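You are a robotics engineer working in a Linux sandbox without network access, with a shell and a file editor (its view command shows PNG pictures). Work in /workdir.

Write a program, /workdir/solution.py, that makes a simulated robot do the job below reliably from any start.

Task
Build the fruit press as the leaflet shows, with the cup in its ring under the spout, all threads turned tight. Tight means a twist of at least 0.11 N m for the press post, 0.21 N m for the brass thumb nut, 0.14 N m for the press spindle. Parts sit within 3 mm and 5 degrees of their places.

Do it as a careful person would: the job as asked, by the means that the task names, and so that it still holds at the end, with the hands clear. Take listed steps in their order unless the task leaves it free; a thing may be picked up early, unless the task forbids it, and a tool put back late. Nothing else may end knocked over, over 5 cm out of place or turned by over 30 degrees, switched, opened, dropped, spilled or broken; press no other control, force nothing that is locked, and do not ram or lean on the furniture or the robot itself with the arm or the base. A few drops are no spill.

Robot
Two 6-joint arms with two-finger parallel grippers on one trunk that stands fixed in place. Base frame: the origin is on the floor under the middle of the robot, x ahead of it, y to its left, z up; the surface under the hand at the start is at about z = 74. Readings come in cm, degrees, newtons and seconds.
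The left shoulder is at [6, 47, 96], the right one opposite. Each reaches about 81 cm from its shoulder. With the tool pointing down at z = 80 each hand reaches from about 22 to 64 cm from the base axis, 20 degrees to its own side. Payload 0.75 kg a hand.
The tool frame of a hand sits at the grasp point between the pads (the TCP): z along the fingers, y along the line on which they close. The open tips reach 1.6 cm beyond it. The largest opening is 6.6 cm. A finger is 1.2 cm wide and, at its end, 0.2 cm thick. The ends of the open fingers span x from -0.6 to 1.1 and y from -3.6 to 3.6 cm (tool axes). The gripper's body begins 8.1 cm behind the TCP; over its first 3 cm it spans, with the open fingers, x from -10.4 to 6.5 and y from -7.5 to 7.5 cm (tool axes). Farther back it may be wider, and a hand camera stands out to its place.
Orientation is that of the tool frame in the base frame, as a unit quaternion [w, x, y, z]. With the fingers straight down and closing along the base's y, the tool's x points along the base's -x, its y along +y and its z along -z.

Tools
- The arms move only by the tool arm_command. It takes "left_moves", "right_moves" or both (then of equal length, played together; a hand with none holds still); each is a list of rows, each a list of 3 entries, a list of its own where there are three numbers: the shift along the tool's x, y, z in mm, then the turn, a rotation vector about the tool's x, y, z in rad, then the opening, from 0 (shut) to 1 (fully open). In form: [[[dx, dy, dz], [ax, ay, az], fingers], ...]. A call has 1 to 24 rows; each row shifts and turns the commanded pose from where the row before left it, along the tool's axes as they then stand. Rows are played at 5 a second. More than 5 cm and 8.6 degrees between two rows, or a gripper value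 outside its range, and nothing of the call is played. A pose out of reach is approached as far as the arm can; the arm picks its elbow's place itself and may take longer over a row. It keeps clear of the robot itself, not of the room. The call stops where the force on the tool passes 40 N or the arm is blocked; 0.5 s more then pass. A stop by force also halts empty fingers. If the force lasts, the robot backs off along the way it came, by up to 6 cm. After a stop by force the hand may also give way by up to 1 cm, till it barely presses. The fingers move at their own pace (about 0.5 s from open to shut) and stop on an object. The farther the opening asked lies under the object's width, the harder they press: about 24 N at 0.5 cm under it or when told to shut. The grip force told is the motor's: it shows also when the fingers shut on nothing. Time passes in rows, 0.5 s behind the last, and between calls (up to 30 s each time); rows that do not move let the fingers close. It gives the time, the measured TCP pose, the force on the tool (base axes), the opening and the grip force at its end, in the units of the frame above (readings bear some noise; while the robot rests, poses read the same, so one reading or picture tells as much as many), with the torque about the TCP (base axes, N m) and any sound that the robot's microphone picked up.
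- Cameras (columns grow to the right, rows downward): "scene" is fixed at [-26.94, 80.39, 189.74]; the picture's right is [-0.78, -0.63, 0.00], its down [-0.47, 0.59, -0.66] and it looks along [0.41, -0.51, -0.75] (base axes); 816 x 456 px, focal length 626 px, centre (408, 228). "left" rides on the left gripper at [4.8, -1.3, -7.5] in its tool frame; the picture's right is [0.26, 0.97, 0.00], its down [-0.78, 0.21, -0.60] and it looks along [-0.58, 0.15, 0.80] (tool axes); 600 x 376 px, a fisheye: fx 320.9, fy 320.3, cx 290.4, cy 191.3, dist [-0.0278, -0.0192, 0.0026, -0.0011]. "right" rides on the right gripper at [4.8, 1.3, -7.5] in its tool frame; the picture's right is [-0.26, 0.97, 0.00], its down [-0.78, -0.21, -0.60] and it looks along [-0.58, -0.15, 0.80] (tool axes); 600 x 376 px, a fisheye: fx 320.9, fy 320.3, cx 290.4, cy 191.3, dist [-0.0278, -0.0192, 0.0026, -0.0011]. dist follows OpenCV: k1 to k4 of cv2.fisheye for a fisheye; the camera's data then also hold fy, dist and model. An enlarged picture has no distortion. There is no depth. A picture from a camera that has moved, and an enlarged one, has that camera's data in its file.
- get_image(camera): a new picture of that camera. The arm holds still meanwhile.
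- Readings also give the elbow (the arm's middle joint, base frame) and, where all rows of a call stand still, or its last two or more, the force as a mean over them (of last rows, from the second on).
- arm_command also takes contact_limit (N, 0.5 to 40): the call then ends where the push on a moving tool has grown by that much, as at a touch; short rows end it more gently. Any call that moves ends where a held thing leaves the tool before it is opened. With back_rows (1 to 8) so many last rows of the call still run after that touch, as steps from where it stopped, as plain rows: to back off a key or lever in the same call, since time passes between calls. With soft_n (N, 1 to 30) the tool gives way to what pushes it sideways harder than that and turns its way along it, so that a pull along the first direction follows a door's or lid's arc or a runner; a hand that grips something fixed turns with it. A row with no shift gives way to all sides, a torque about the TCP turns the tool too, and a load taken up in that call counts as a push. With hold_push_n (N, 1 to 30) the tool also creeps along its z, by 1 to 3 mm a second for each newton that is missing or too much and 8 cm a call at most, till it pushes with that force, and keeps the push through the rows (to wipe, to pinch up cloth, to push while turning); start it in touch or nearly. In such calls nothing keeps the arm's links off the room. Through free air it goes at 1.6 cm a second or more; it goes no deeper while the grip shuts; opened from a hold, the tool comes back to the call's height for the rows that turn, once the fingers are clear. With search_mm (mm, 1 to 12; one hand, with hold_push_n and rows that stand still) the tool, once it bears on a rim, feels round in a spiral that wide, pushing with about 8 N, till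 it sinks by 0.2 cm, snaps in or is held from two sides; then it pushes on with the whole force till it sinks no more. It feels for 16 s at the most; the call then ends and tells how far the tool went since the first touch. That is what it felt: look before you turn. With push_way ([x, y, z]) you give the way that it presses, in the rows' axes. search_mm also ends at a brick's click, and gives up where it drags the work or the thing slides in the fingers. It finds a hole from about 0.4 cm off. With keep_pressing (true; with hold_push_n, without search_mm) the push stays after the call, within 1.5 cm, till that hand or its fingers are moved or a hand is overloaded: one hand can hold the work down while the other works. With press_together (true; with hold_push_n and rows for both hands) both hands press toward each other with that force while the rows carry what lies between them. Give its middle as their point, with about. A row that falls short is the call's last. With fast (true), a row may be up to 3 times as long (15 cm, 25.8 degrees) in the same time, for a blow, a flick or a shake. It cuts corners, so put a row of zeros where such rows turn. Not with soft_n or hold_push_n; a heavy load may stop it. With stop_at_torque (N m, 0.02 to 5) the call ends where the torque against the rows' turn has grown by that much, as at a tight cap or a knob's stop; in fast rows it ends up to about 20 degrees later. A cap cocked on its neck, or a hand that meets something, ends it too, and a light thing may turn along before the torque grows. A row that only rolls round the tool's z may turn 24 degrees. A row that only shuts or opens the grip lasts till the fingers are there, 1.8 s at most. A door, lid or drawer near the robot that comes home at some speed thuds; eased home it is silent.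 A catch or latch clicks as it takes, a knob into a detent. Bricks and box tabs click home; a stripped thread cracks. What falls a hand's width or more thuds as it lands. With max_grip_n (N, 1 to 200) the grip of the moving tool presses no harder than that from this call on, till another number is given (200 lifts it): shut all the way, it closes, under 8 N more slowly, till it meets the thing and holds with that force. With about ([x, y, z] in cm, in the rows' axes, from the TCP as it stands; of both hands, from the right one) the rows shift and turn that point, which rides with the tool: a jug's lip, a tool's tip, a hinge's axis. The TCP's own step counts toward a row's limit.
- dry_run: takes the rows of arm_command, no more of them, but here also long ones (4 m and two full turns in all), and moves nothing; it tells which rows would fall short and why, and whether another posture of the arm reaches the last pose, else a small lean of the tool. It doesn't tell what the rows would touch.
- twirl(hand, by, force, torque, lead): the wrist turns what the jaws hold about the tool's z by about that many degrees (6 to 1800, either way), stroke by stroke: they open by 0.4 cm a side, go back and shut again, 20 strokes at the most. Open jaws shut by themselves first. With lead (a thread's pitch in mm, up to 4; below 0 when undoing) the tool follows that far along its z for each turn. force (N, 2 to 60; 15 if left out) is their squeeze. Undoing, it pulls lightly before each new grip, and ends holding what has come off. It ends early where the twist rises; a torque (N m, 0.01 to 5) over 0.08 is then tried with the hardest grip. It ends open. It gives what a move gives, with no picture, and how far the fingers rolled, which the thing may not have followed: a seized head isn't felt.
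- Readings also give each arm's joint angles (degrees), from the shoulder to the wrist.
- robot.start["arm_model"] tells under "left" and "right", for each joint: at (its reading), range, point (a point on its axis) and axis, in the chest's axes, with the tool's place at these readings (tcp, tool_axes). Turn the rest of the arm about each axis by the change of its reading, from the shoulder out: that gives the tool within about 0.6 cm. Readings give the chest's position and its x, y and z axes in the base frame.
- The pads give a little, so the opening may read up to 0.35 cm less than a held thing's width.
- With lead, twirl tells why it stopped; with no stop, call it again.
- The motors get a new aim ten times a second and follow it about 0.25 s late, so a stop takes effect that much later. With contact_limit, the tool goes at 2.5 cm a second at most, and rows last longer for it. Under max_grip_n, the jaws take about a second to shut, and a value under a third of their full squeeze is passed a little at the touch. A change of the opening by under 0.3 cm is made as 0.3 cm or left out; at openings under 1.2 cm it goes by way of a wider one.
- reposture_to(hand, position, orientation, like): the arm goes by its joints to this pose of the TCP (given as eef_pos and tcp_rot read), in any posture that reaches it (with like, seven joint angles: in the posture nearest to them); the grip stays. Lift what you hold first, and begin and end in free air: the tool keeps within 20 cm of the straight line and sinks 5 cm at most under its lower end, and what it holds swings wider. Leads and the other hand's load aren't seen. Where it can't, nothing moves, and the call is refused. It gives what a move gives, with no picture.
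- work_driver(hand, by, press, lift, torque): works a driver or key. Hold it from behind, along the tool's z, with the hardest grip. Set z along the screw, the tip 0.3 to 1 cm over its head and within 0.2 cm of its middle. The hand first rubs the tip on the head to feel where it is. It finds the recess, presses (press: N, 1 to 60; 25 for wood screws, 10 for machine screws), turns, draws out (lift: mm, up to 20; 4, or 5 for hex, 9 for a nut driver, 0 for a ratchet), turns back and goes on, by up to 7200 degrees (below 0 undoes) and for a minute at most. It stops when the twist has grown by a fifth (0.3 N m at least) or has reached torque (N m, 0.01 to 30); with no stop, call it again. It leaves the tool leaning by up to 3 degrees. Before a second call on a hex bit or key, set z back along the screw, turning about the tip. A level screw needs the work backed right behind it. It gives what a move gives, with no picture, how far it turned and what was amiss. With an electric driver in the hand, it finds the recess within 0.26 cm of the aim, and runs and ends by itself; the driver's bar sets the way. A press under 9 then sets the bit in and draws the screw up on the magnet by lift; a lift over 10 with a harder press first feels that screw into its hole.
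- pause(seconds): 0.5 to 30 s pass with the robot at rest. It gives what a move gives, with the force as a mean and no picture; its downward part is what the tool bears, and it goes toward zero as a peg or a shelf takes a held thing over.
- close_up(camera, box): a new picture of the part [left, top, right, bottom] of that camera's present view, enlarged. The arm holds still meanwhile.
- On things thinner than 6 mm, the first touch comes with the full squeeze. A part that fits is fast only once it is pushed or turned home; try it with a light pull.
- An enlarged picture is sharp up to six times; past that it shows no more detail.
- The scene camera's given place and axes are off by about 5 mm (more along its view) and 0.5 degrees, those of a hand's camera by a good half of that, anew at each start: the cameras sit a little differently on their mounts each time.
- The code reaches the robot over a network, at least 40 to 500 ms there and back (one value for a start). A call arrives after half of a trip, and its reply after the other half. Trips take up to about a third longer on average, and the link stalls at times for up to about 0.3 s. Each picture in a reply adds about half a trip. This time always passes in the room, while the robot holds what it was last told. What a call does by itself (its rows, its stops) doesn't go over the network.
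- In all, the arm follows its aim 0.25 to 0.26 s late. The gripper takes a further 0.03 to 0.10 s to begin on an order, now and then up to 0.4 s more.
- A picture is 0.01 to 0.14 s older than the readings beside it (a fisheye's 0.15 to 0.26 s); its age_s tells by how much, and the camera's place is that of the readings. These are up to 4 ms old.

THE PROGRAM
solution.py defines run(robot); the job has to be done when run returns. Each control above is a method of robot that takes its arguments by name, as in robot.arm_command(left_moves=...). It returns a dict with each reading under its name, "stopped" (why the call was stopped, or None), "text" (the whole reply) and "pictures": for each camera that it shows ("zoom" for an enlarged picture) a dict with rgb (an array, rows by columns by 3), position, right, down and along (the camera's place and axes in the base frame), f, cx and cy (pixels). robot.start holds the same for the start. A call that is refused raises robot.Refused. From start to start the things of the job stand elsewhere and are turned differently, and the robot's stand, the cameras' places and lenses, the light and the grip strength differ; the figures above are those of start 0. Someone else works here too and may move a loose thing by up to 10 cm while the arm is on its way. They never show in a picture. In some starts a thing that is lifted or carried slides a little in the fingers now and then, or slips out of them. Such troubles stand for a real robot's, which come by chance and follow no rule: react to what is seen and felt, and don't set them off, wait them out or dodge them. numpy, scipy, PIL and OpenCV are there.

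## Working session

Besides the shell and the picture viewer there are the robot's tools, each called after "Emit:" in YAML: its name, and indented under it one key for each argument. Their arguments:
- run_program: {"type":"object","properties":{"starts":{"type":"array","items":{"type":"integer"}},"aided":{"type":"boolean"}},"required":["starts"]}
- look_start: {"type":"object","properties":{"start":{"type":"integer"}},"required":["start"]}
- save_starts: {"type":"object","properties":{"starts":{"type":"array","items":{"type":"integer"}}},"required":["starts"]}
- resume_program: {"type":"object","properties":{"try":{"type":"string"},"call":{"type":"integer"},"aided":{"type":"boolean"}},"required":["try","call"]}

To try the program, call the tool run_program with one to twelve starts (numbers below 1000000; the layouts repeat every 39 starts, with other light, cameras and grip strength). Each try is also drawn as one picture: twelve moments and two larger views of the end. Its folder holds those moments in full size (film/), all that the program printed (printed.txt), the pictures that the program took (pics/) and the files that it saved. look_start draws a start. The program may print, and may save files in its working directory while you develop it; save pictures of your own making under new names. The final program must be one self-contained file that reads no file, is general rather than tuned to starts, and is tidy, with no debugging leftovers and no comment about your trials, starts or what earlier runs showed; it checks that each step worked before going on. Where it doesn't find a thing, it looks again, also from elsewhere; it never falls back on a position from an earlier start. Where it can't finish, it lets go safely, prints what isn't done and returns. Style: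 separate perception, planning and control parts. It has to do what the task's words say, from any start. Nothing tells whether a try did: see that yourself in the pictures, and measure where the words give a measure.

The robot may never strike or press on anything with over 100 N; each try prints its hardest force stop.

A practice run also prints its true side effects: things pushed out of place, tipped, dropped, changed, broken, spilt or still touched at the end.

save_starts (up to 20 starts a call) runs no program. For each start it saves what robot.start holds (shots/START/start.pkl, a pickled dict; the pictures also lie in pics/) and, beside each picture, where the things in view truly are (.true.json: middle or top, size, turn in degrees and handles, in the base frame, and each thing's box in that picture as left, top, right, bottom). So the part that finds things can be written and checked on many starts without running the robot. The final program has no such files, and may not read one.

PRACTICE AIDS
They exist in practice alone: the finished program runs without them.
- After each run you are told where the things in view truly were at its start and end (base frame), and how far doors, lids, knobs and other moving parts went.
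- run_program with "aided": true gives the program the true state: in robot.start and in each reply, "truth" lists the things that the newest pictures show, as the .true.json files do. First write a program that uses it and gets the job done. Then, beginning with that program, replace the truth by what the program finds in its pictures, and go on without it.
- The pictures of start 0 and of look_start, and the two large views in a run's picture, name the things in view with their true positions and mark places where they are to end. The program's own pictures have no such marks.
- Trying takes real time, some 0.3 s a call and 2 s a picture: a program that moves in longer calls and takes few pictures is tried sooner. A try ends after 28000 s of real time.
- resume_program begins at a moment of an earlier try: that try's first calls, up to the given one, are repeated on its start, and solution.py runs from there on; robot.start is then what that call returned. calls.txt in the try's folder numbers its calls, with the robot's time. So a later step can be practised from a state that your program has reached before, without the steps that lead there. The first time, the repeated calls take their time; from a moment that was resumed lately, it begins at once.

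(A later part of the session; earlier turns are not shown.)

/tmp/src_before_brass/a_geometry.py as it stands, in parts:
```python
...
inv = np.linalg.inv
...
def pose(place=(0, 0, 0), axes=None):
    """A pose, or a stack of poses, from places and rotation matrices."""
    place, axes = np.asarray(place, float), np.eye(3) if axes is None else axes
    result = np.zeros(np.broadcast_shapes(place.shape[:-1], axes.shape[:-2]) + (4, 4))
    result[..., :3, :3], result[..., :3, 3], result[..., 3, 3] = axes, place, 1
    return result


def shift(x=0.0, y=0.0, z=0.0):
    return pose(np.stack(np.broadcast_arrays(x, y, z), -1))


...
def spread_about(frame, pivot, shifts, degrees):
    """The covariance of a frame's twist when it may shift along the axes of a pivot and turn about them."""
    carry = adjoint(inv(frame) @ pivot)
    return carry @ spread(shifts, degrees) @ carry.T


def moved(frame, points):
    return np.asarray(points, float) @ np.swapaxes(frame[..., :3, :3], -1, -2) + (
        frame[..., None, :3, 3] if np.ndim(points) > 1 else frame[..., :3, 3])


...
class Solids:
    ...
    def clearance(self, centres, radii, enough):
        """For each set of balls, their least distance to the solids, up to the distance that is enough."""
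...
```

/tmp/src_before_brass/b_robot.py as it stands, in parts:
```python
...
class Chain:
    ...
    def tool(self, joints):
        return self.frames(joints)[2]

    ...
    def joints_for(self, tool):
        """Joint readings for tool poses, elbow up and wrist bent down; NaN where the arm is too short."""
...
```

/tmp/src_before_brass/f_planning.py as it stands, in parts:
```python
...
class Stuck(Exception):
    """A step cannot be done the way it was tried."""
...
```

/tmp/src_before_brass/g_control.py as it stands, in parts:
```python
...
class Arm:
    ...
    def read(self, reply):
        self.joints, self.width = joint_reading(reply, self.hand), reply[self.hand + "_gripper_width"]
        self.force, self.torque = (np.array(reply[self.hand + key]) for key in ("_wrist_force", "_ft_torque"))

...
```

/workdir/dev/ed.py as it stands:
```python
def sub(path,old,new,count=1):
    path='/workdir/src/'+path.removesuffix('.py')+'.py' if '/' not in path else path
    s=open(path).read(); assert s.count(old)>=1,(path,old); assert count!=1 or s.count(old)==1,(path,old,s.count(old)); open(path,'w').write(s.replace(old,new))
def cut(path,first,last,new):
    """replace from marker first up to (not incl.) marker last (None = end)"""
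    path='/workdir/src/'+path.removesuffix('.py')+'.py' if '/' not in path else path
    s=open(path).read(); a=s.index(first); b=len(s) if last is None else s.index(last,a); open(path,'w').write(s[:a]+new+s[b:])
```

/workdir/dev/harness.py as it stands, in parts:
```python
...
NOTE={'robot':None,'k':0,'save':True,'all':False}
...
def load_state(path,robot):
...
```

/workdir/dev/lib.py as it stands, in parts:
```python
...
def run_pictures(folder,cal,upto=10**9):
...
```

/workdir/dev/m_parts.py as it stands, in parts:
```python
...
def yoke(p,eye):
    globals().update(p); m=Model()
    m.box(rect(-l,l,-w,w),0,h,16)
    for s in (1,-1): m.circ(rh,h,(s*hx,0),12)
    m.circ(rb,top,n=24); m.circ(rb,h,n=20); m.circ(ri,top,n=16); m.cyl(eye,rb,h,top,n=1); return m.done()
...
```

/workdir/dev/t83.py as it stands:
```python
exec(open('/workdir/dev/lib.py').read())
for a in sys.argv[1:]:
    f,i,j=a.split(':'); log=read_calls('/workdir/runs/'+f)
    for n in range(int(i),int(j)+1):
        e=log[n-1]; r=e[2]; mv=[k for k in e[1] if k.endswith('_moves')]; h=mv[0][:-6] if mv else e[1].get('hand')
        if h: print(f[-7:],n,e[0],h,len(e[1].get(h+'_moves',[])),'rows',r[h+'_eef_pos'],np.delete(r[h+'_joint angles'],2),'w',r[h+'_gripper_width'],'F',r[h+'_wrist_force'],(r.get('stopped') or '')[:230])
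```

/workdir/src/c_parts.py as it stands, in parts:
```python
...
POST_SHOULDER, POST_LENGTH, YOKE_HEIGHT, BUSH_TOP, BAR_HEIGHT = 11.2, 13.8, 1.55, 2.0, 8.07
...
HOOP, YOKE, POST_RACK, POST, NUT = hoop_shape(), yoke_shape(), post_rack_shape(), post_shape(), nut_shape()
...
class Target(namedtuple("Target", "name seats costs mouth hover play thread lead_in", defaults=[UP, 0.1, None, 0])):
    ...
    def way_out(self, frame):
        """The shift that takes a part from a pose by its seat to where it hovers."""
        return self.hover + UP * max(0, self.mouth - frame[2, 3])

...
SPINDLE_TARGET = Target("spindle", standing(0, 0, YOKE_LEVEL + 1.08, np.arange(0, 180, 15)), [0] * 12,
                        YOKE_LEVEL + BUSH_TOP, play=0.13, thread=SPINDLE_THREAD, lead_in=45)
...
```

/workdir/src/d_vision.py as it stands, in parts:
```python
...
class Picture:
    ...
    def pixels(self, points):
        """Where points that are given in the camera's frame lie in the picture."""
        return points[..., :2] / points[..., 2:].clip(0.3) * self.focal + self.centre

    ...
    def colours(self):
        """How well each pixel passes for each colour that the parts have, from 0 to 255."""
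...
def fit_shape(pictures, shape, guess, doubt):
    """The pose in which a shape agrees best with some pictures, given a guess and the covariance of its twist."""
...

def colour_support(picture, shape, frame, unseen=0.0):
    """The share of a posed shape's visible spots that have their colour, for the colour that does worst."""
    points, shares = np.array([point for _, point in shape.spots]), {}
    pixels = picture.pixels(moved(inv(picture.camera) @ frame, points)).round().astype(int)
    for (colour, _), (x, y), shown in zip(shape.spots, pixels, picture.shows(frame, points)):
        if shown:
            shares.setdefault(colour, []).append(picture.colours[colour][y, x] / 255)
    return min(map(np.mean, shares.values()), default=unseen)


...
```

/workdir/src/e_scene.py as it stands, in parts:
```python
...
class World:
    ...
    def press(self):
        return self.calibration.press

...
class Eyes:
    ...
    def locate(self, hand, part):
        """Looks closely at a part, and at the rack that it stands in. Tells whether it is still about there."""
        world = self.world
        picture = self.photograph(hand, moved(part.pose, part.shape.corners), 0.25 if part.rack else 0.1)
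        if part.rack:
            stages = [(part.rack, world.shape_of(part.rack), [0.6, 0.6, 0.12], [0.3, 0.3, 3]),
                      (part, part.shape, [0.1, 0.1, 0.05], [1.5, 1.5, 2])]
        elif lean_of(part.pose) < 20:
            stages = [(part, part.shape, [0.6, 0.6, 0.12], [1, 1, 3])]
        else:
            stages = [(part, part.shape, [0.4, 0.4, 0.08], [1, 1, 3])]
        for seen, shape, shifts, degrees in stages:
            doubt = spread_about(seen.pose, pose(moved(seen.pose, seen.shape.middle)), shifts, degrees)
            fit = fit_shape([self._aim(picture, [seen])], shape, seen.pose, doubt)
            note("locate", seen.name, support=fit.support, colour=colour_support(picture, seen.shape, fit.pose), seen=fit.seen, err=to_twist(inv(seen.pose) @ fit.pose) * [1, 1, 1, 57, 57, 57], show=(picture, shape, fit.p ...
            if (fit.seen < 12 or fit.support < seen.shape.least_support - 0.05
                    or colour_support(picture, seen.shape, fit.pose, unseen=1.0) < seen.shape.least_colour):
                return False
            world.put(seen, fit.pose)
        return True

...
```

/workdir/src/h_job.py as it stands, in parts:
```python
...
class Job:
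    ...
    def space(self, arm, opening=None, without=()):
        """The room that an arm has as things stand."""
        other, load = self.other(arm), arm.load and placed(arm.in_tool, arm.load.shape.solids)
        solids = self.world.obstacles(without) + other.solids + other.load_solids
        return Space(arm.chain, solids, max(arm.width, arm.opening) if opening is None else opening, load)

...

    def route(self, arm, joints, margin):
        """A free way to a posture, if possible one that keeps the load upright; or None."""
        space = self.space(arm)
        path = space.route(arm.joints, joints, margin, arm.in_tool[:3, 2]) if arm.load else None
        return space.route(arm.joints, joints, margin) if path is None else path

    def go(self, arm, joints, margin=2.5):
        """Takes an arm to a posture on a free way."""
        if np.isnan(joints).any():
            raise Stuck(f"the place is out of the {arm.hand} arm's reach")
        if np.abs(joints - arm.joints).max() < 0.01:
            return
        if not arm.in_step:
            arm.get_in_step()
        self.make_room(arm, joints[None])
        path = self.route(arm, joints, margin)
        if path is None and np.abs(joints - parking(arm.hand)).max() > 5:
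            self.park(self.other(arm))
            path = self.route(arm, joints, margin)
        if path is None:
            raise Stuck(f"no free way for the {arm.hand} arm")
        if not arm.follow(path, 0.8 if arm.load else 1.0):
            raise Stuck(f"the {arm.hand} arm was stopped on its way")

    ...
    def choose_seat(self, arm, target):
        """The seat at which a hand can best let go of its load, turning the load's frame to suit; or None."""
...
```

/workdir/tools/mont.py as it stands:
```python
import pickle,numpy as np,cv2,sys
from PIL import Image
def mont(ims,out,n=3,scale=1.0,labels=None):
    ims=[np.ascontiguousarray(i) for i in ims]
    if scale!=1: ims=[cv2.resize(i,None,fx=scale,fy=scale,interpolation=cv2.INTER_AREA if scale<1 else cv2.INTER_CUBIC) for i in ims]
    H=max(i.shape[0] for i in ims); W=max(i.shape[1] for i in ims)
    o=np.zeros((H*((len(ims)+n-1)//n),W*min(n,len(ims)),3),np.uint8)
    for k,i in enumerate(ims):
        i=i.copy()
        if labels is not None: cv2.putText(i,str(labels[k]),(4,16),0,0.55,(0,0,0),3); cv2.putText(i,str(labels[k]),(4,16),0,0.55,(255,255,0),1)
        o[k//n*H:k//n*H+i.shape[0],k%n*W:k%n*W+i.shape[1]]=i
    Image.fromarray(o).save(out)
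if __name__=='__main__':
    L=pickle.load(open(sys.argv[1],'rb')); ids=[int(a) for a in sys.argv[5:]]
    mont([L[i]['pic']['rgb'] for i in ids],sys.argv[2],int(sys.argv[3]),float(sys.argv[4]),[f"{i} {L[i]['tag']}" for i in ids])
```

View /tmp/m.png

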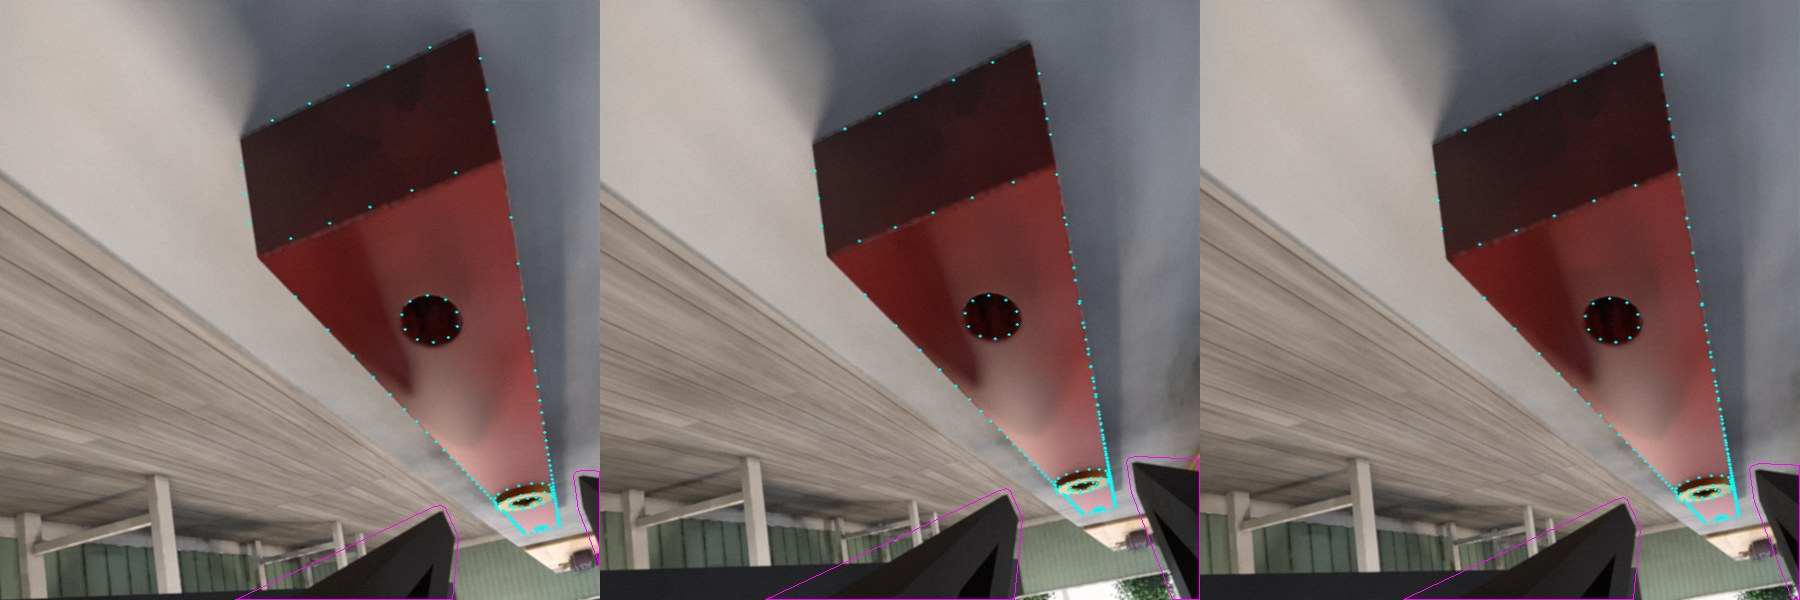

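```bash
cd /workdir && sed -n 278,345p src/h_job.py
```

```text
        costs = putting_costs(arm.chain, world.obstacles(), shape, [arm.grip], target.within(world.press))[0]
        seat, way = np.unravel_index(costs.argmin(), costs.shape)
        note("seat", target.name, cost=costs.min(), seat=seat)
        if costs.min() > AWKWARD:
            return None
        arm.in_tool = arm.in_tool @ inv(shape.symmetries[way])
        return target.seats[seat]

    def attend(self, arm, joints, frame, shape, avoid=()):
        """Before a hand goes to a posture, brings the other one's camera to watch a part that will then have a pose."""
        other, world = self.other(arm), self.world
        coming = arm.chain.solids(joints, arm.width)
        points = moved(frame, shape.corners + (shape.middle - shape.corners) * [0, 0, 0.1])
        points = np.vstack([points, *[points[points[:, 2] < points[:, 2].mean()]] * 2])
        space = Space(other.chain, world.obstacles() + arm.solids + arm.load_solids + coming + placed(frame, shape.solids))
        posture = side_view(space, other.joints, points, world.part_solids() + coming, arm.chain.camera(joints)[:3, 3],
                            arm.chain.tool(joints)[:3, 1], avoid)
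        if posture is not None:
            self.go(other, posture)

    def look_at_seat(self, part, *frames):
        points = np.vstack([moved(frame, part.shape.corners) for frame in frames])
        return [self.eyes.at_press(hand, part, points) for hand in SIDES]

    def aim(self, arm, target, seat, avoid):
        """Brings a load to hover by its seat and measures it from two sides. Tells whether it hangs about as thought."""
        shape, press, thought = arm.load.shape, self.world.press, arm.in_tool
        hover = press @ pose(target.way_out(seat)) @ seat
        posture = arm.chain.joints_for(hover @ inv(thought))
        self.attend(arm, posture, hover, shape, avoid)
        self.go(arm, posture)
        seen = self.eyes.measure_load(arm, self.look_at_seat(arm.load, arm.load_pose, press @ seat))
        return seen and gap_between(thought, arm.in_tool)[1] < 7

    def askew(self, arm, seat):
        """Looks whether a load has tipped or slid in the fingers instead of going onto its stud."""
        self.eyes.measure_load(arm, self.look_at_seat(arm.load, arm.load_pose))
        off = inv(self.world.press @ seat) @ arm.load_pose
        note("on stud", off=to_twist(off)[:3], lean=lean_of(off))
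        return norm(off[:2, 3]) > 0.2 or off[2, 3] > 0.2 or lean_of(off) > 5

    def put_in(self, arm, target, seat):
        """Feeds a load into its seat. Tells whether it went in; if not, it is drawn out again or was not tried."""
        press, corners, floor = self.world.press, arm.load.shape.corners, seat[2, 3]

        def tool_at(height):
            return press @ shift(z=height - floor) @ seat @ inv(arm.in_tool)

        def height():
            return (inv(press) @ arm.load_pose)[2, 3]

        lead = seat @ standing(0, 0, -0.3, -np.linspace(0, target.lead_in, 10)[1:])
        if target.lead_in:
            postures = arm.chain.joints_for(press @ lead @ inv(arm.in_tool))
            if joint_room(postures).min() < 2.5:
                return False
            self.make_room(arm, postures)
        if height() > target.mouth + 2:
            arm.line(tool_at(target.mouth + 1.1), 0.3)
        above = 0.3 if target.thread else 0.05
        foot = moved(arm.in_tool, corners[corners[:, 2] < 0.5])
        arm.approach(tool_at(target.mouth + above), 0.8 * UP, foot, target.play, loose=UP, sunk=above + 0.35)
        lag, entered = np.clip(height() - target.mouth - above, 0, 0.8), max(target.mouth - 0.3, (target.mouth + floor) / 2)
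        for goal in (target.mouth - 0.75, floor - 0.25, floor - 0.7):
            if goal < target.mouth - 0.7:
                arm.line(tool_at(goal - lag) @ arm.bias, 0.22, free=False)
                note("pushed", goal=goal - floor, lag=lag, at=to_twist(inv(press @ seat) @ arm.load_pose) * [1, 1, 1, 57, 57, 57], force=arm.force)
                if height() > entered or height() < floor + 0.15:
```

```bash
cd /workdir && sed -n 270,292p src/c_parts.py; ls runs/041_start21/pics | wc -l; ls runs/041_start21/pics | sed -n '1,5p'; ls runs/041_start21/; cat dev/lib.py | head -60
```

```text
def yoke_shape():
    """Its edges fit as well when it has slid along them, so its brass bush has to show too."""
    shape = Shape(0.6, 180, weight=1.2, least_colour=0.5)
    shape.box(both(12.4), both(1.5), (0, YOKE_HEIGHT), key=True)
    shape.rod(1.4, (YOKE_HEIGHT, BUSH_TOP), 0.75, key=True)
    for side in (1, -1):
        shape.circle(0.44, YOKE_HEIGHT, -1, frame=shift(side * STUD_SPAN))
        shape.paint("red", [(side * x, y) for x in (3, 6, 9, 11.8) for y in both(0.8)], YOKE_HEIGHT)
    shape.paint("wood", polygon(1.0, 8), BUSH_TOP)
    for x in (-4.5, -2.5, 0, 2.5, 4.5):
        shape.grip(3.0, (x, 0, 0.9), [0], TOP_TILTS, 0.5, abs(x) / 2.5)
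    shape.leans = leaning(0.9, 1.05)
    return shape


def post_rack_shape():
    shape = Shape(0.6, 180)
    shape.box(both(12.9), both(2.8), (0, 2.8), key=True)
    shape.paint("wood", [(x, y) for x in (-12.1, -8.3, -2.5, 2.5, 8.3, 12.1) for y in both(1.9)], 2.8)
    return shape


376
000_left.json
000_left.png
000_right.json
000_right.png
000_scene.json
calls.pkl
calls.txt
cases
film
film.png
notes.txt
pics
printed.txt
show
solution.py
state
"""dev: loads the src modules into one namespace, plus drawing helpers"""
import glob,sys,pickle,json,time
sys.path.insert(0,'/workdir/tools')
for _f in sorted(glob.glob('/workdir/src/*.py')): exec(compile(open(_f).read(),_f,'exec'))
from mont import mont
np.set_printoptions(suppress=True,linewidth=200,precision=2)
def load(s): return pickle.load(open(f'/workdir/shots/{s}/start.pkl','rb'))
def truth(s,cam='scene'): return json.load(open(glob.glob(f'/workdir/shots/{s}/pics/*{cam}.true.json')[0]))
def draw(pic,items,s=1.0,colour=(0,255,255),crop=None):
    im=cv2.resize(pic.rgb,None,fx=s,fy=s,interpolation=cv2.INTER_CUBIC); allu=[]
    for shape,frame in items:
        P=shape.outline(moved(inv(frame),pic.camera[:3,3]))[0]; P=P[pic.shows(frame,P,shape.solids)]
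        for u in (pic.pixels(moved(inv(pic.camera)@frame,P))+0.5)*s-0.5:
            cv2.circle(im,tuple(np.round(u*16).astype(int)),12,colour,-1,cv2.LINE_AA,4); allu.append(u)
    cs,_=cv2.findContours(cv2.resize(pic.covered,None,fx=s,fy=s),cv2.RETR_EXTERNAL,cv2.CHAIN_APPROX_SIMPLE); cv2.drawContours(im,cs,-1,(255,0,255),1)
    if crop and allu:
        c=np.mean([np.min(allu,0),np.max(allu,0)],0); im=cv2.getRectSubPix(im,(crop,crop),tuple(map(float,np.round(c)+.5*(1-crop%2))))
    return im
exec(open('/workdir/dev/harness.py').read())
def run_pictures(folder,cal,upto=10**9):
    out=[]
    for i,(n,kw,e) in enumerate(read_calls(folder)[:upto]):
        if 'left_joint angles' in e: last=e
        if n=='close_up' and kw['camera'] in SIDES:
            h=kw['camera']; p=Picture(unpack(e)['pictures']['zoom']); p.hand,p.joints,p.n,p.reply=h,joint_reading(last,h),i+1,last
            p.camera=cal.chains[h].camera(p.joints); p.robot_solids=[]; p.anchored=None; p.loads=[]
            for sign in (1,-1): p.cover(moved(inv(cal.chains[h].mount), finger_corners(last[h+'_gripper_width'], sign, (1.7, -4.4, -5.6))), 0.012 * p.focal)
            out.append(p)
    return out

def calibrated(name):
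    mounts,press,S=pickle.load(open('/workdir/dev/sight2.pkl','rb'))[name]; cal=Calibration(mounts); cal.expect(press[:2,3],2)
    for s in S: cal.add(*s[:4])
    return cal
```

```bash
cd /workdir && grep -n -B6 -A12 "no free way" runs/041_start7/notes.txt | cut -c1-220 | head -70; ls runs/041_start7/state | tail -12; sed -n '/^class Space/,/^def [a-z]/p' src/f_planning.py
```

```text
621-[906] locate spindle support=0.46 colour=0.95 seen=57 err=[ 0.27  0.02 -0.16  0.19 -2.09 -0.33]
622-[908] approach 0 off=0.12 miss=[0.09 0.07 0.03] force=[-1.3  2.6  1.2]
623-[909] closed spindle width=1.27 wanted=1.40 error=[ 0.1  -0.05 -0.05  0.27  0.01  0.02] grip=33.00
624-[910] lifted rise=[-0.01 -0.01  2.54] force=[-0.1 -0.1 -5. ]
625-[910] seat spindle cost=1.20 seat=6
626-[910] side view merit=33.22 stay=False sight=[ -6.04 -17.97  14.96] across=0.65
627:[913] trouble no free way for the left arm 
628-[913] seat spindle cost=1.20 seat=6
629-[913] side view merit=33.23 stay=False sight=[ -6.04 -17.97  14.96] across=0.65
630:[916] trouble no free way for the left arm 
631-[916] seat spindle cost=1.20 seat=6
632-[916] side view merit=33.21 stay=False sight=[ -6.04 -17.97  14.96] across=0.65
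633-[923] anchor left support=0.66 seen=132 err=[-0.09  0.12  0.03  0.12  0.27 -0.03]
634-[924] anchor right support=0.70 seen=920 err=[-0.07  0.   -0.02 -0.05  0.07  0.03]
635-[924] measure spindle left support=0.64 seen=116 err=[-0.41  1.46  0.32 10.77  2.35  0.68]
636-[924] measure spindle right support=0.64 seen=116 err=[-0.41  1.46  0.32 10.77  2.35  0.68]
637-[924] seat spindle cost=1.92 seat=6
638-[924] side view merit=32.45 stay=False sight=[  2.13 -18.84  14.96] across=0.78
639-[927] anchor left support=0.71 seen=57 err=[-0.03  0.06  0.04 -0.05  0.12  0.04]
640-[928] anchor right support=0.57 seen=277 err=[-0.01 -0.06  0.09 -0.11 -0.07 -0.05]
641-[928] measure spindle left support=0.63 seen=110 err=[-0.03  0.01 -0.11  0.07  0.31  0.42]
642-[928] measure spindle right support=0.63 seen=110 err=[-0.03  0.01 -0.11  0.07  0.31  0.42]
297_s126.pkl
315_s90.pkl
334_hoop.pkl
357_ram.pkl
485_leftpost.pkl
605_rightpost.pkl
627_yoke.pkl
69_survey.pkl
764_leftnut.pkl
896_rightnut.pkl
913_stuckspindle.pkl
916_stuckspindle.pkl
class Space:
    """The room that one arm has among some solids, with some openings and perhaps a load (solids in the tool's frame)."""

    OWN = Solids([PLATFORM])

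    def __init__(self, chain, solids, opening=FULL_OPENING, load=()):
        self.chain, self.solids, self.body = chain, Solids(solids), body_balls(chain.hand) + [0, 0, 0, 0.2]
        self.groups = [*map(finger_balls, np.atleast_1d(opening)), self.body]
        self.groups += [balls_in(load)] if load else []

    def clearance(self, joints, enough=3.0):
        """How far the arm keeps from everything in each posture; far below zero where it cannot take the posture.

        The robot goes by its drawing when it keeps a hand off its own platform."""
        result = np.full(len(joints), -9.0)
        able = joint_room(joints) > -3
        if able.any():
            elbow, wrist, tool = self.chain.frames(joints[able])
            links = np.concatenate([moved(frame, np.outer(np.linspace(*ends, 6), UP))
                                    for frame, ends in ((elbow, (-20, 0)), (wrist, (-25, -3)))], 1)
            sets = [(moved(tool, balls[:, :3]), balls[:, 3]) for balls in self.groups] + [(links, 3.5)]
            drawn = moved(DRAWN[self.chain.hand].tool(joints[able]), self.body[:, :3]), self.body[:, 3]
            result[able] = np.min([self.solids.clearance(*balls, enough) for balls in sets] + [self.OWN.clearance(*drawn, enough)], 0)
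        return result

    def route(self, start, goal, margin=2.5, upright=None):
        """A joint path that keeps the margin, or near its ends as much of it as the ends have; or None.

        On the way an axis of the tool may have to stay about upright."""
        ends = np.array([start, goal])
        places, rooms = self.chain.tool(ends)[:, :3, 3], self.clearance(ends, margin)

        def leans(path):
            return np.zeros(len(path)) if upright is None else np.arccos((self.chain.tool(path)[:, 2, :3] @ upright).clip(-1, 1))

        def free(path):
            away = norm(self.chain.tool(path)[:, None, :3, 3] - places, axis=2)
            needed = np.minimum((rooms - 0.15 * np.abs(rooms) - 0.1 + 0.15 * away).min(1), margin - 0.1)
            return (self.clearance(path, margin) >= needed) & (leans(path) < leans(ends).max() + 0.35)

        def leg(first, second):
            return np.linspace(first, second, 2 + int(np.abs((second - first) * [1, 1, 1, 0.4, 0.4, 0.25]).max() / 1.2))

        if free(leg(start, goal)).all():
            return leg(start, goal)
        random = np.random.default_rng(0)
        lifted = [self.chain.joints_for(shift(z=rise) @ tool @ shift(z=-back))
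                  for tool in self.chain.tool(ends) for rise, back in ((4, 0), (9, 0), (0, 5), (7, 5), (15, 8))]
        blends = [start + (goal - start) * share for share in (0, 0.3, 0.7, 1)]
        raised = [q + [0, -back, -up, 0, 0, 0] for q in blends for back, up in ((12, -5), (25, -8), (40, -15), (15, 15))]
        loose = start + (goal - start) * random.random((40, 1)) + random.normal([0, -25, 5, 0, 0, 0], 18, (40, 6))
        nodes = np.vstack([lifted, raised, loose])
        if upright is not None:
            tools = self.chain.tool(np.vstack([np.linspace(start, goal, 7)[1:-1], raised, loose[:20]]))
            nodes = np.vstack([nodes, self.chain.joints_for(np.array([righted(tool, upright) for tool in tools]))])
        nodes = nodes[joint_room(nodes) > 0]
        nodes = np.vstack([ends, nodes[free(nodes)]])
        lengths = norm((nodes[:, None] - nodes) * [1, 1, 0.8, 0.3, 0.4, 0.3], axis=2) + 6
        checked = {}
        while len(checked) < 250:
            order = shortest_way(lengths)
            if not order:
                break
            for pair in zip(order, order[1:]):
                if pair not in checked:
                    checked[pair] = free(leg(*nodes[list(pair)])).all()
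                if not checked[pair]:
                    lengths[pair] = lengths[pair[::-1]] = np.inf
                    break
            else:
                return np.vstack([leg(nodes[i], nodes[j]) for i, j in zip(order, order[1:])])
        return None


def righted(tool, axis):
```

```bash
cd /workdir && export OMP_NUM_THREADS=1 OPENBLAS_NUM_THREADS=1 && sed -n 612,622p runs/041_start7/notes.txt | cut -c1-200; python dev/t83.py 041_start7:905:924 | cut -c1-200; sed -n '/^def save_state/,/^def read/p' dev/harness.py | head -50; cat dev/e30.py
```

```text
[896] measure nut 1 left support=0.88 seen=88 err=[ 0.   -0.   -0.   -0.01 -0.07 -0.  ]
[896] measure nut 1 right support=0.88 seen=88 err=[ 0.   -0.   -0.   -0.01 -0.07 -0.  ]
[896] placed nut 1 off=[ 0.   -0.   -0.   -0.01 -0.07 -0.  ] at=[  0.   -10.8   19.72] yaw=0.00
[896] DONE rightnut 
[900] measure spindle right support=0.39 seen=175 err=[-0.15 -0.1  -0.13 -7.58 -0.   -1.43]
[900] measure spindle right support=0.39 seen=175 err=[-0.15 -0.1  -0.13 -7.58 -0.   -1.43]
[900] measure spindle right support=0.41 seen=197 err=[ 0.06  0.67  0.01  3.75  0.02 -0.7 ]
[900] measure spindle right support=0.41 seen=197 err=[ 0.06  0.67  0.01  3.75  0.02 -0.7 ]
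[900] pick spindle left cost=2.80 gap=0.55 width=1.40 at=[ 0.04 -0.14  5.4 ] tilt=14.02
[906] locate spindle support=0.46 colour=0.95 seen=57 err=[ 0.27  0.02 -0.16  0.19 -2.09 -0.33]
[908] approach 0 off=0.12 miss=[0.09 0.07 0.03] force=[-1.3  2.6  1.2]
_start7 905 arm_command left 13 rows [23.88, 0.82, 81.45] [  65.    31.4   95.1   14.6   40.9 -112.1] w 2.49 F [2.8, -3.9, -1.7] 
_start7 907 arm_command left 5 rows [24.09, 0.0, 78.45] [  65.1   36.4   93.    15.9   38.6 -115.5] w 2.49 F [-0.6, 2.0, 0.8] 
_start7 908 arm_command left 4 rows [24.12, -0.33, 76.67] [  65.3   39.1   91.9   15.9   37.3 -115.3] w 2.49 F [-1.3, 2.6, 1.2] 
_start7 909 arm_command left 1 rows [24.13, -0.52, 76.68] [  65.3   39.1   91.8   16.2   36.8 -115.6] w 1.27 F [-0.1, 1.0, 0.2] 
_start7 910 arm_command left 6 rows [24.04, -0.56, 79.23] [  65.4   36.2   91.4   15.4   40.3 -114.4] w 1.27 F [-0.1, -0.1, -5.0] 
_start7 911 arm_command right 13 rows [40.1, -11.85, 114.8] [ 32.1   2.4  84.8  42.   60.7 -27.9] w 3.96 F [-2.2, -1.5, -1.2] 
_start7 912 arm_command right 13 rows [29.89, -40.99, 118.27] [ 14.  -23.7  90.    0.2 102.8   0.1] w 3.96 F [1.8, 0.7, 3.3] 
_start7 913 reposture_to right 0 rows [29.83, -40.99, 118.23] [ 14.  -23.7  90.1   0.2 103.    0.1] w 3.96 F [0.3, 0.2, 0.2] 
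_start7 914 arm_command right 13 rows [40.18, -11.92, 114.96] [ 31.9   2.5  84.4  42.2  61.2 -27.9] w 3.96 F [-2.3, -1.4, -2.3] 
_start7 915 arm_command right 13 rows [30.18, -41.13, 118.18] [ 13.6 -23.2  89.8   0.  102.8  -0.5] w 3.96 F [3.4, 1.1, 2.0] 
_start7 916 reposture_to right 0 rows [30.15, -41.14, 118.17] [ 13.7 -23.2  89.9   0.  102.8  -0.4] w 3.96 F [1.4, -0.1, 0.7] 
_start7 917 arm_command right 13 rows [40.03, -12.11, 115.02] [ 31.6   2.   85.1  42.9  60.9 -29. ] w 3.96 F [-1.4, -0.5, -0.5] 
_start7 918 arm_command right 13 rows [30.07, -41.16, 118.13] [ 13.7 -23.3  90.   -0.1 102.9  -0.1] w 3.96 F [1.6, 0.6, 2.8] 
_start7 919 reposture_to right 0 rows [30.03, -41.13, 118.12] [ 13.8 -23.3  90.   -0.2 102.9   0. ] w 3.96 F [0.3, -0.2, -0.4] 
_start7 920 arm_command left 22 rows [20.85, 4.13, 102.63] [ 74.7  12.1  81.6  -8.9  77.1 -70.1] w 1.27 F [-1.1, 4.2, -2.9] 
_start7 921 arm_command left 22 rows [34.05, 3.98, 100.86] [ 74.   28.9  71.7 -49.7  83.5  22.4] w 1.27 F [-0.4, 3.2, -1.9] 
_start7 922 arm_command left 22 rows [40.43, 1.17, 100.01] [ 73.4  47.   64.3 -86.4  89.2 111.4] w 1.27 F [0.9, -0.3, -1.4] 
def save_state(job,name):
    r=job.robot
    class P(pickle.Pickler):
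        def persistent_id(s,o):
            if o is r: return 'robot'
            if isinstance(o,Zoom): return 'zoom'
            for k,v in globals().items():
                if isinstance(v,Shape) and v is o: return k
            if isinstance(o,Target):
                for k,(_,t) in enumerate(STEPS):
                    if t is o: return k
        def reducer_override(s,o):
            if type(o).__name__ in ('Job','Arm','World','Eyes','Part','Calibration','Chain'): return (dict,(),None,None,iter({**o.__dict__,'__cls':type(o).__name__}.items()))
            if isinstance(o,Picture) and o is not job.eyes.scene: return (type(None),())
            if isinstance(o,Picture): return (dict,(),None,None,iter({'__cls':'Picture',**{k:getattr(o,k) for k in ('stated','focal','centre','size')}}.items()))
            if isinstance(o,tuple) and hasattr(o,'_fields'): return (dict,([('__nt',type(o).__name__),('v',list(o))],))
            return NotImplemented
    os.makedirs('state',exist_ok=True)
    with open(f'state/{r.n}_{name}.pkl','wb') as f: P(f).dump(job)
def load_state(path,robot):
    class U(pickle.Unpickler):
        def persistent_load(s,k): return STEPS[k][1] if isinstance(k,int) else robot if k=='robot' else Zoom(pickle.load(open('/workdir/shots/0/start.pkl','rb'))['pictures']['left']) if k=='zoom' else globals()[k]
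    memo={}
    def fix(o):
        if id(o) in memo: return memo[id(o)]
        if isinstance(o,dict) and '__cls' in o:
            n=memo[id(o)]=object.__new__(globals()[o['__cls']]); n.__dict__.update({k:fix(v) for k,v in o.items() if k!='__cls'}); return n
        if isinstance(o,dict) and '__nt' in o: return globals()[o['__nt']](*map(fix,o['v']))
        if isinstance(o,dict): n=memo[id(o)]={}; n.update({k:fix(v) for k,v in o.items()}); return n
        if isinstance(o,list): n=memo[id(o)]=[]; n.extend(map(fix,o)); return n
        return o
    root=U(open(path,'rb')).load(); return fix(root)
def true_things(reply):
    t=reply['truth']; t=t.get('scene',t) if isinstance(t,dict) else t
    return t['things'] if isinstance(t,dict) else t
def put_truth(W,things):
    by={}
    for o in things: by.setdefault(o['name'],[]).append(o)
    for name,p in (('basket hoop',W.hoop),('pressing ram',W.ram),('press yoke',W.yoke),('enamel juice cup',W.cup)):
        if name in by: o=by[name][0]; W.put(p,standing(*o['centre'][:2],74,o['yaw']+(0 if name!='basket hoop' else 0)))
    if len(by.get('oak stave',[]))==10: W.put(W.stave_rack,standing(*np.mean([o['centre'] for o in by['oak stave']],0)[:2],74,by['oak stave'][0]['yaw']))
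    if 'press post' in by: o=by['press post'][0]; W.put(W.post_rack,standing(*o['centre'][:2],74,o['yaw'])@shift(10.5))
def pack_picture(p):
    d={k:v for k,v in p.__dict__.items() if k not in('light','colours','rgb','covered','loads')}
    return d,cv2.imencode('.png',p.rgb,[cv2.IMWRITE_PNG_COMPRESSION,1])[1],cv2.imencode('.png',p.covered)[1]
def unpack_picture(t):
    p=object.__new__(Picture); p.__dict__.update(t[0]); p.rgb=cv2.imdecode(t[1],1); p.covered=cv2.imdecode(t[2],0)
    p.light=cv2.GaussianBlur((p.rgb/np.float32(128))**np.float32(2.2),(0,0),0.8); return p
def dump_case(tag,pictures,**kw):
    if NOTE['save']:
import traceback
def tr(robot,name):
    if 'truth' not in robot.last: return None
    o=[o for o in true_things(robot.last) if o['name']==name]
    return (o[0]['centre'],o[0]['yaw'],o[0]['tilt']) if o else None
_run,_install,_survey=run,Job.install,Job.survey
def _timed(f,name):
    def g(job,*a):
        t=job.robot.t; n=name(*a)
        try: f(job,*a)
        except Exception as e:
            print('\n FAIL',n,job.robot.n,end=' '); save_state(job,'stuck'+n)
            if not isinstance(e,(Stuck,job.robot.Refused)): print(traceback.format_exc()[-1100:])
            raise
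        print(n,'%d'%(job.robot.t-t),end='; '); save_state(job,n); note('DONE',n)
    return g
Job.install=_timed(_install,lambda s,t:t.name.replace('stave at ','s').replace(' degrees','').replace(' ',''))
Job.survey=_timed(_survey,lambda:'survey')
def run(robot):
    NOTE['robot']=robot=Logged(robot); t0=time.process_time()
    _run(robot); print('\ncalls',robot.n,'cpu %d'%(time.process_time()-t0))
```

```bash
cd /workdir && export OMP_NUM_THREADS=1 OPENBLAS_NUM_THREADS=1 && cat > dev/t96.py <<'E'
exec(open('/workdir/dev/lib.py').read())
NOTE['save']=False
for f in ('913','916'):
    job=load_state(f'/workdir/runs/041_start7/state/{f}_stuckspindle.pkl',None)
    arm=job.arms['left']; W=job.world; target=SPINDLE_TARGET
    seat=job.choose_seat(arm,target)
    hover=W.press@pose(target.way_out(seat))@seat
    q=arm.chain.joints_for(hover@inv(arm.in_tool)); sp=job.space(arm)
    print(arm.joints,q,sp.clearance(np.array([arm.joints,q])))
    t=time.time(); p=sp.route(arm.joints,q,2.5,arm.in_tool[:3,2]); print('upright',None if p is None else len(p),time.time()-t)
    t=time.time(); p=sp.route(arm.joints,q,2.5); print('any',None if p is None else len(p),time.time()-t)
    for rise in (2,4,6,9,15,20,25):
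        l=arm.chain.joints_for(shift(z=rise)@arm.tool); print(rise,l,sp.clearance(l[None]))
    for rise in (2,4,6,9):
        l=arm.chain.joints_for(shift(z=rise)@arm.chain.tool(q)); print(rise,l,sp.clearance(l[None]))
    print(sp.clearance(np.linspace(arm.joints,q,20)))
E
python dev/t96.py
```

```text
[  65.39   35.73   91.35   15.35   40.43 -114.37] [ 73.41  47.35  64.46 -85.84  88.97 111.62] [0.91 1.28]
upright None 0.4549572467803955
any None 0.3082997798919678
2 [  65.4    33.51   90.87   14.81   43.08 -113.63] [0.48]
4 [  65.41   31.43   90.13   14.32   45.85 -112.93] [1.04]
6 [  65.42   29.51   89.14   13.88   48.72 -112.26] [2.79]
9 [  65.43   26.95   87.16   13.31   53.21 -111.34] [3.]
15 [  65.46   23.07   81.37   12.45   62.78 -109.66] [3.]
20 [  65.49   21.27   74.47   11.97   71.38 -108.38] [3.]
25 [  65.51   21.07   65.23   11.68   80.76 -107.13] [3.]
2 [ 73.42  45.7   63.54 -85.83  88.96 109.06] [3.]
4 [ 73.43  44.23  62.3  -85.81  88.95 106.35] [3.]
6 [ 73.44  42.97  60.7  -85.8   88.94 103.49] [3.]
9 [ 73.45  41.48  57.59 -85.77  88.93  98.89] [3.]
[ 0.91  0.64  0.51  0.74  0.44 -0.12 -0.6  -1.59 -1.47 -1.14 -1.15 -1.1  -1.16 -1.46 -1.33 -1.72 -0.96 -1.23 -0.7   1.28]
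[  65.41   35.49   91.29   15.32   40.47 -114.39] [ 73.41  47.35  64.46 -85.84  88.97 111.62] [0.73 1.28]
upright None 0.44442081451416016
any None 0.31506919860839844
2 [  65.42   33.29   90.78   14.78   43.13 -113.65] [0.46]
4 [  65.43   31.23   90.02   14.29   45.91 -112.95] [1.22]
6 [  65.44   29.33   89.     13.85   48.79 -112.28] [3.]
9 [  65.46   26.79   86.98   13.29   53.29 -111.35] [3.]
15 [  65.49   22.97   81.09   12.43   62.89 -109.68] [3.]
20 [  65.51   21.24   74.1    11.95   71.53 -108.4 ] [3.]
25 [  65.54   21.12   64.73   11.67   80.94 -107.14] [3.]
2 [ 73.42  45.7   63.54 -85.83  88.96 109.06] [3.]
4 [ 73.43  44.23  62.3  -85.81  88.95 106.35] [3.]
6 [ 73.44  42.97  60.7  -85.8   88.94 103.49] [3.]
9 [ 73.45  41.48  57.59 -85.77  88.93  98.89] [3.]
[ 0.73  0.42  0.28  0.56  0.47 -0.18 -0.66 -1.75 -1.45 -1.1  -1.17 -1.11 -1.18 -1.47 -1.3  -1.67 -0.97 -1.21 -0.7   1.28]
```

```bash
cd /workdir && export OMP_NUM_THREADS=1 OPENBLAS_NUM_THREADS=1 && cat > /tmp/e.py <<'E'
exec(open('/workdir/dev/ed.py').read())
sub('f_planning','''    def route(self, start, goal, margin=2.5, upright=None):
        """A joint path that keeps the margin, or near its ends as much of it as the ends have; or None.
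''','''    def route(self, start, goal, margin=2.5, upright=None, keep=0.85):
        """A joint path that keeps the margin, or near its ends some share of the room that they have; or None.
''')
sub('f_planning','(rooms - 0.15 * np.abs(rooms) - 0.1 + 0.15 * away)','(rooms - (1 - keep) * np.abs(rooms) - 0.1 + 0.18 * keep * away)')
sub('h_job','''    def route(self, arm, joints, margin):
        """A free way to a posture, if possible one that keeps the load upright; or None."""
        space = self.space(arm)
        path = space.route(arm.joints, joints, margin, arm.in_tool[:3, 2]) if arm.load else None
        return space.route(arm.joints, joints, margin) if path is None else path
''','''    def route(self, arm, joints, margin, keep=0.85):
        """A free way to a posture, if possible one that keeps the load upright; or None."""
        space = self.space(arm)
        path = space.route(arm.joints, joints, margin, arm.in_tool[:3, 2], keep) if arm.load else None
        return space.route(arm.joints, joints, margin, None, keep) if path is None else path
''')
sub('h_job','''        if path is None:
            raise Stuck(f"no free way''','''        if path is None:
            path = self.route(arm, joints, margin, 0.3)
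        if path is None:
            raise Stuck(f"no free way''')
sub('d_vision','''def colour_support(picture, shape, frame, unseen=0.0):
    """The share of a posed shape's visible spots that have their colour, for the colour that does worst."""''','''def colour_support(picture, shape, frame, unseen=0.0, slack=0):
    """The share of a posed shape's visible spots that have their colour within some pixels, for the worst colour."""''')
sub('d_vision','''append(picture.colours[colour][y, x] / 255)''','''append(picture.colours[colour][max(0, y - slack):y + slack + 1, max(0, x - slack):x + slack + 1].max() / 255)''')
sub('e_scene','colour_support(picture, seen.shape, fit.pose, unseen=1.0)','colour_support(picture, seen.shape, fit.pose, unseen=1.0, slack=4)')
E
python /tmp/e.py && sed -i 's/p=sp.route(arm.joints,q,2.5,arm.in_tool\[:3,2\])/p=sp.route(arm.joints,q,2.5,arm.in_tool[:3,2],0.3)/' dev/t96.py && python dev/t96.py | grep -E "upright|any"; ls runs/041_start21/cases | head; ls runs/041_start21/state
```

```text
upright 59 0.33784031867980957
any None 0.3330807685852051
upright 59 0.3305389881134033
any None 0.3424544334411621
0078_held_stave1.pkl
0087_placed_stave1.pkl
0100_held_stave2.pkl
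0107_held_stave2.pkl
0115_placed_stave2.pkl
0126_held_stave3.pkl
0134_placed_stave3.pkl
0146_held_stave4.pkl
0152_held_stave4.pkl
0160_held_stave4.pkl
1156_spindle.pkl
115_s18.pkl
1179_cup.pkl
134_s-18.pkl
168_s-54.pkl
189_s-90.pkl
214_s-126.pkl
234_s-162.pkl
256_s162.pkl
275_s126.pkl
293_s90.pkl
311_hoop.pkl
313_stuckram.pkl
341_ram.pkl
472_leftpost.pkl
608_rightpost.pkl
613_stuckyoke.pkl
622_stuckyoke.pkl
631_stuckyoke.pkl
664_yoke.pkl
68_survey.pkl
815_leftnut.pkl
87_s54.pkl
974_rightnut.pkl
```

```bash
cd /workdir && export OMP_NUM_THREADS=1 OPENBLAS_NUM_THREADS=1 && cat > dev/t97.py <<'E'
exec(open('/workdir/dev/lib.py').read())
NOTE['save']=False
F='/workdir/runs/041_start21'
ims=[]
for n in (613,622,631):
    job=load_state(f'{F}/state/{n}_stuckyoke.pkl',None); W=job.world
    p=[p for p in run_pictures(F,job.calibration,n) if p.n==n][0]; p.hiders=[]
    g=W.yoke.last_seen; fit=fit_shape([p],YOKE,g,spread_about(g,pose(moved(g,YOKE.middle)),[.6,.6,.12],[1,1,3]))
    print(n,fit.support,[[round(colour_support(p,YOKE,fit.pose@shift(d),1.0,s),2) for s in (0,2,4,6)] for d in (0,-1,1,-3,3)])
    u=p.pixels(moved(inv(p.camera)@fit.pose,[(0,0,BUSH_TOP)]))[0]
    c=lambda a: cv2.resize(cv2.getRectSubPix(a,(100,60),tuple(map(float,u))),None,fx=5,fy=5,interpolation=0)
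    ims.append(np.vstack([c(p.rgb)]+[np.dstack([c(p.colours[k])]*3) for k in ('wood','brass')]))
cv2.imwrite('/tmp/m.png',np.hstack(ims)[...,::-1])
E
python dev/t97.py
```

```text
613 0.7566350283925828 [[np.float64(0.0), np.float64(0.28), np.float64(0.29), np.float64(0.3)], [np.float64(0.26), np.float64(0.27), np.float64(0.29), np.float64(0.36)], [np.float64(0.3), np.float64(0.32), np.float64(0.33), np.float64(0.34)], [np.float64(0.0), np.float64(0.0), np.float64(0.04), np.float64(0.26)], [np.float64(0.25), np.float64(0.27), np.float64(0.34), np.float64(0.43)]]
622 0.7538193768128442 [[np.float64(0.11), np.float64(0.33), np.float64(0.34), np.float64(0.36)], [np.float64(0.29), np.float64(0.31), np.float64(0.33), np.float64(0.38)], [np.float64(0.33), np.float64(0.35), np.float64(0.35), np.float64(0.36)], [np.float64(0.0), np.float64(0.0), np.float64(0.02), np.float64(0.34)], [np.float64(0.25), np.float64(0.31), np.float64(0.39), np.float64(0.48)]]
631 0.7846920564387314 [[np.float64(0.03), np.float64(0.28), np.float64(0.3), np.float64(0.31)], [np.float64(0.26), np.float64(0.28), np.float64(0.3), np.float64(0.36)], [np.float64(0.31), np.float64(0.34), np.float64(0.34), np.float64(0.34)], [np.float64(0.0), np.float64(0.0), np.float64(0.04), np.float64(0.28)], [np.float64(0.27), np.float64(0.28), np.float64(0.36), np.float64(0.44)]]
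```

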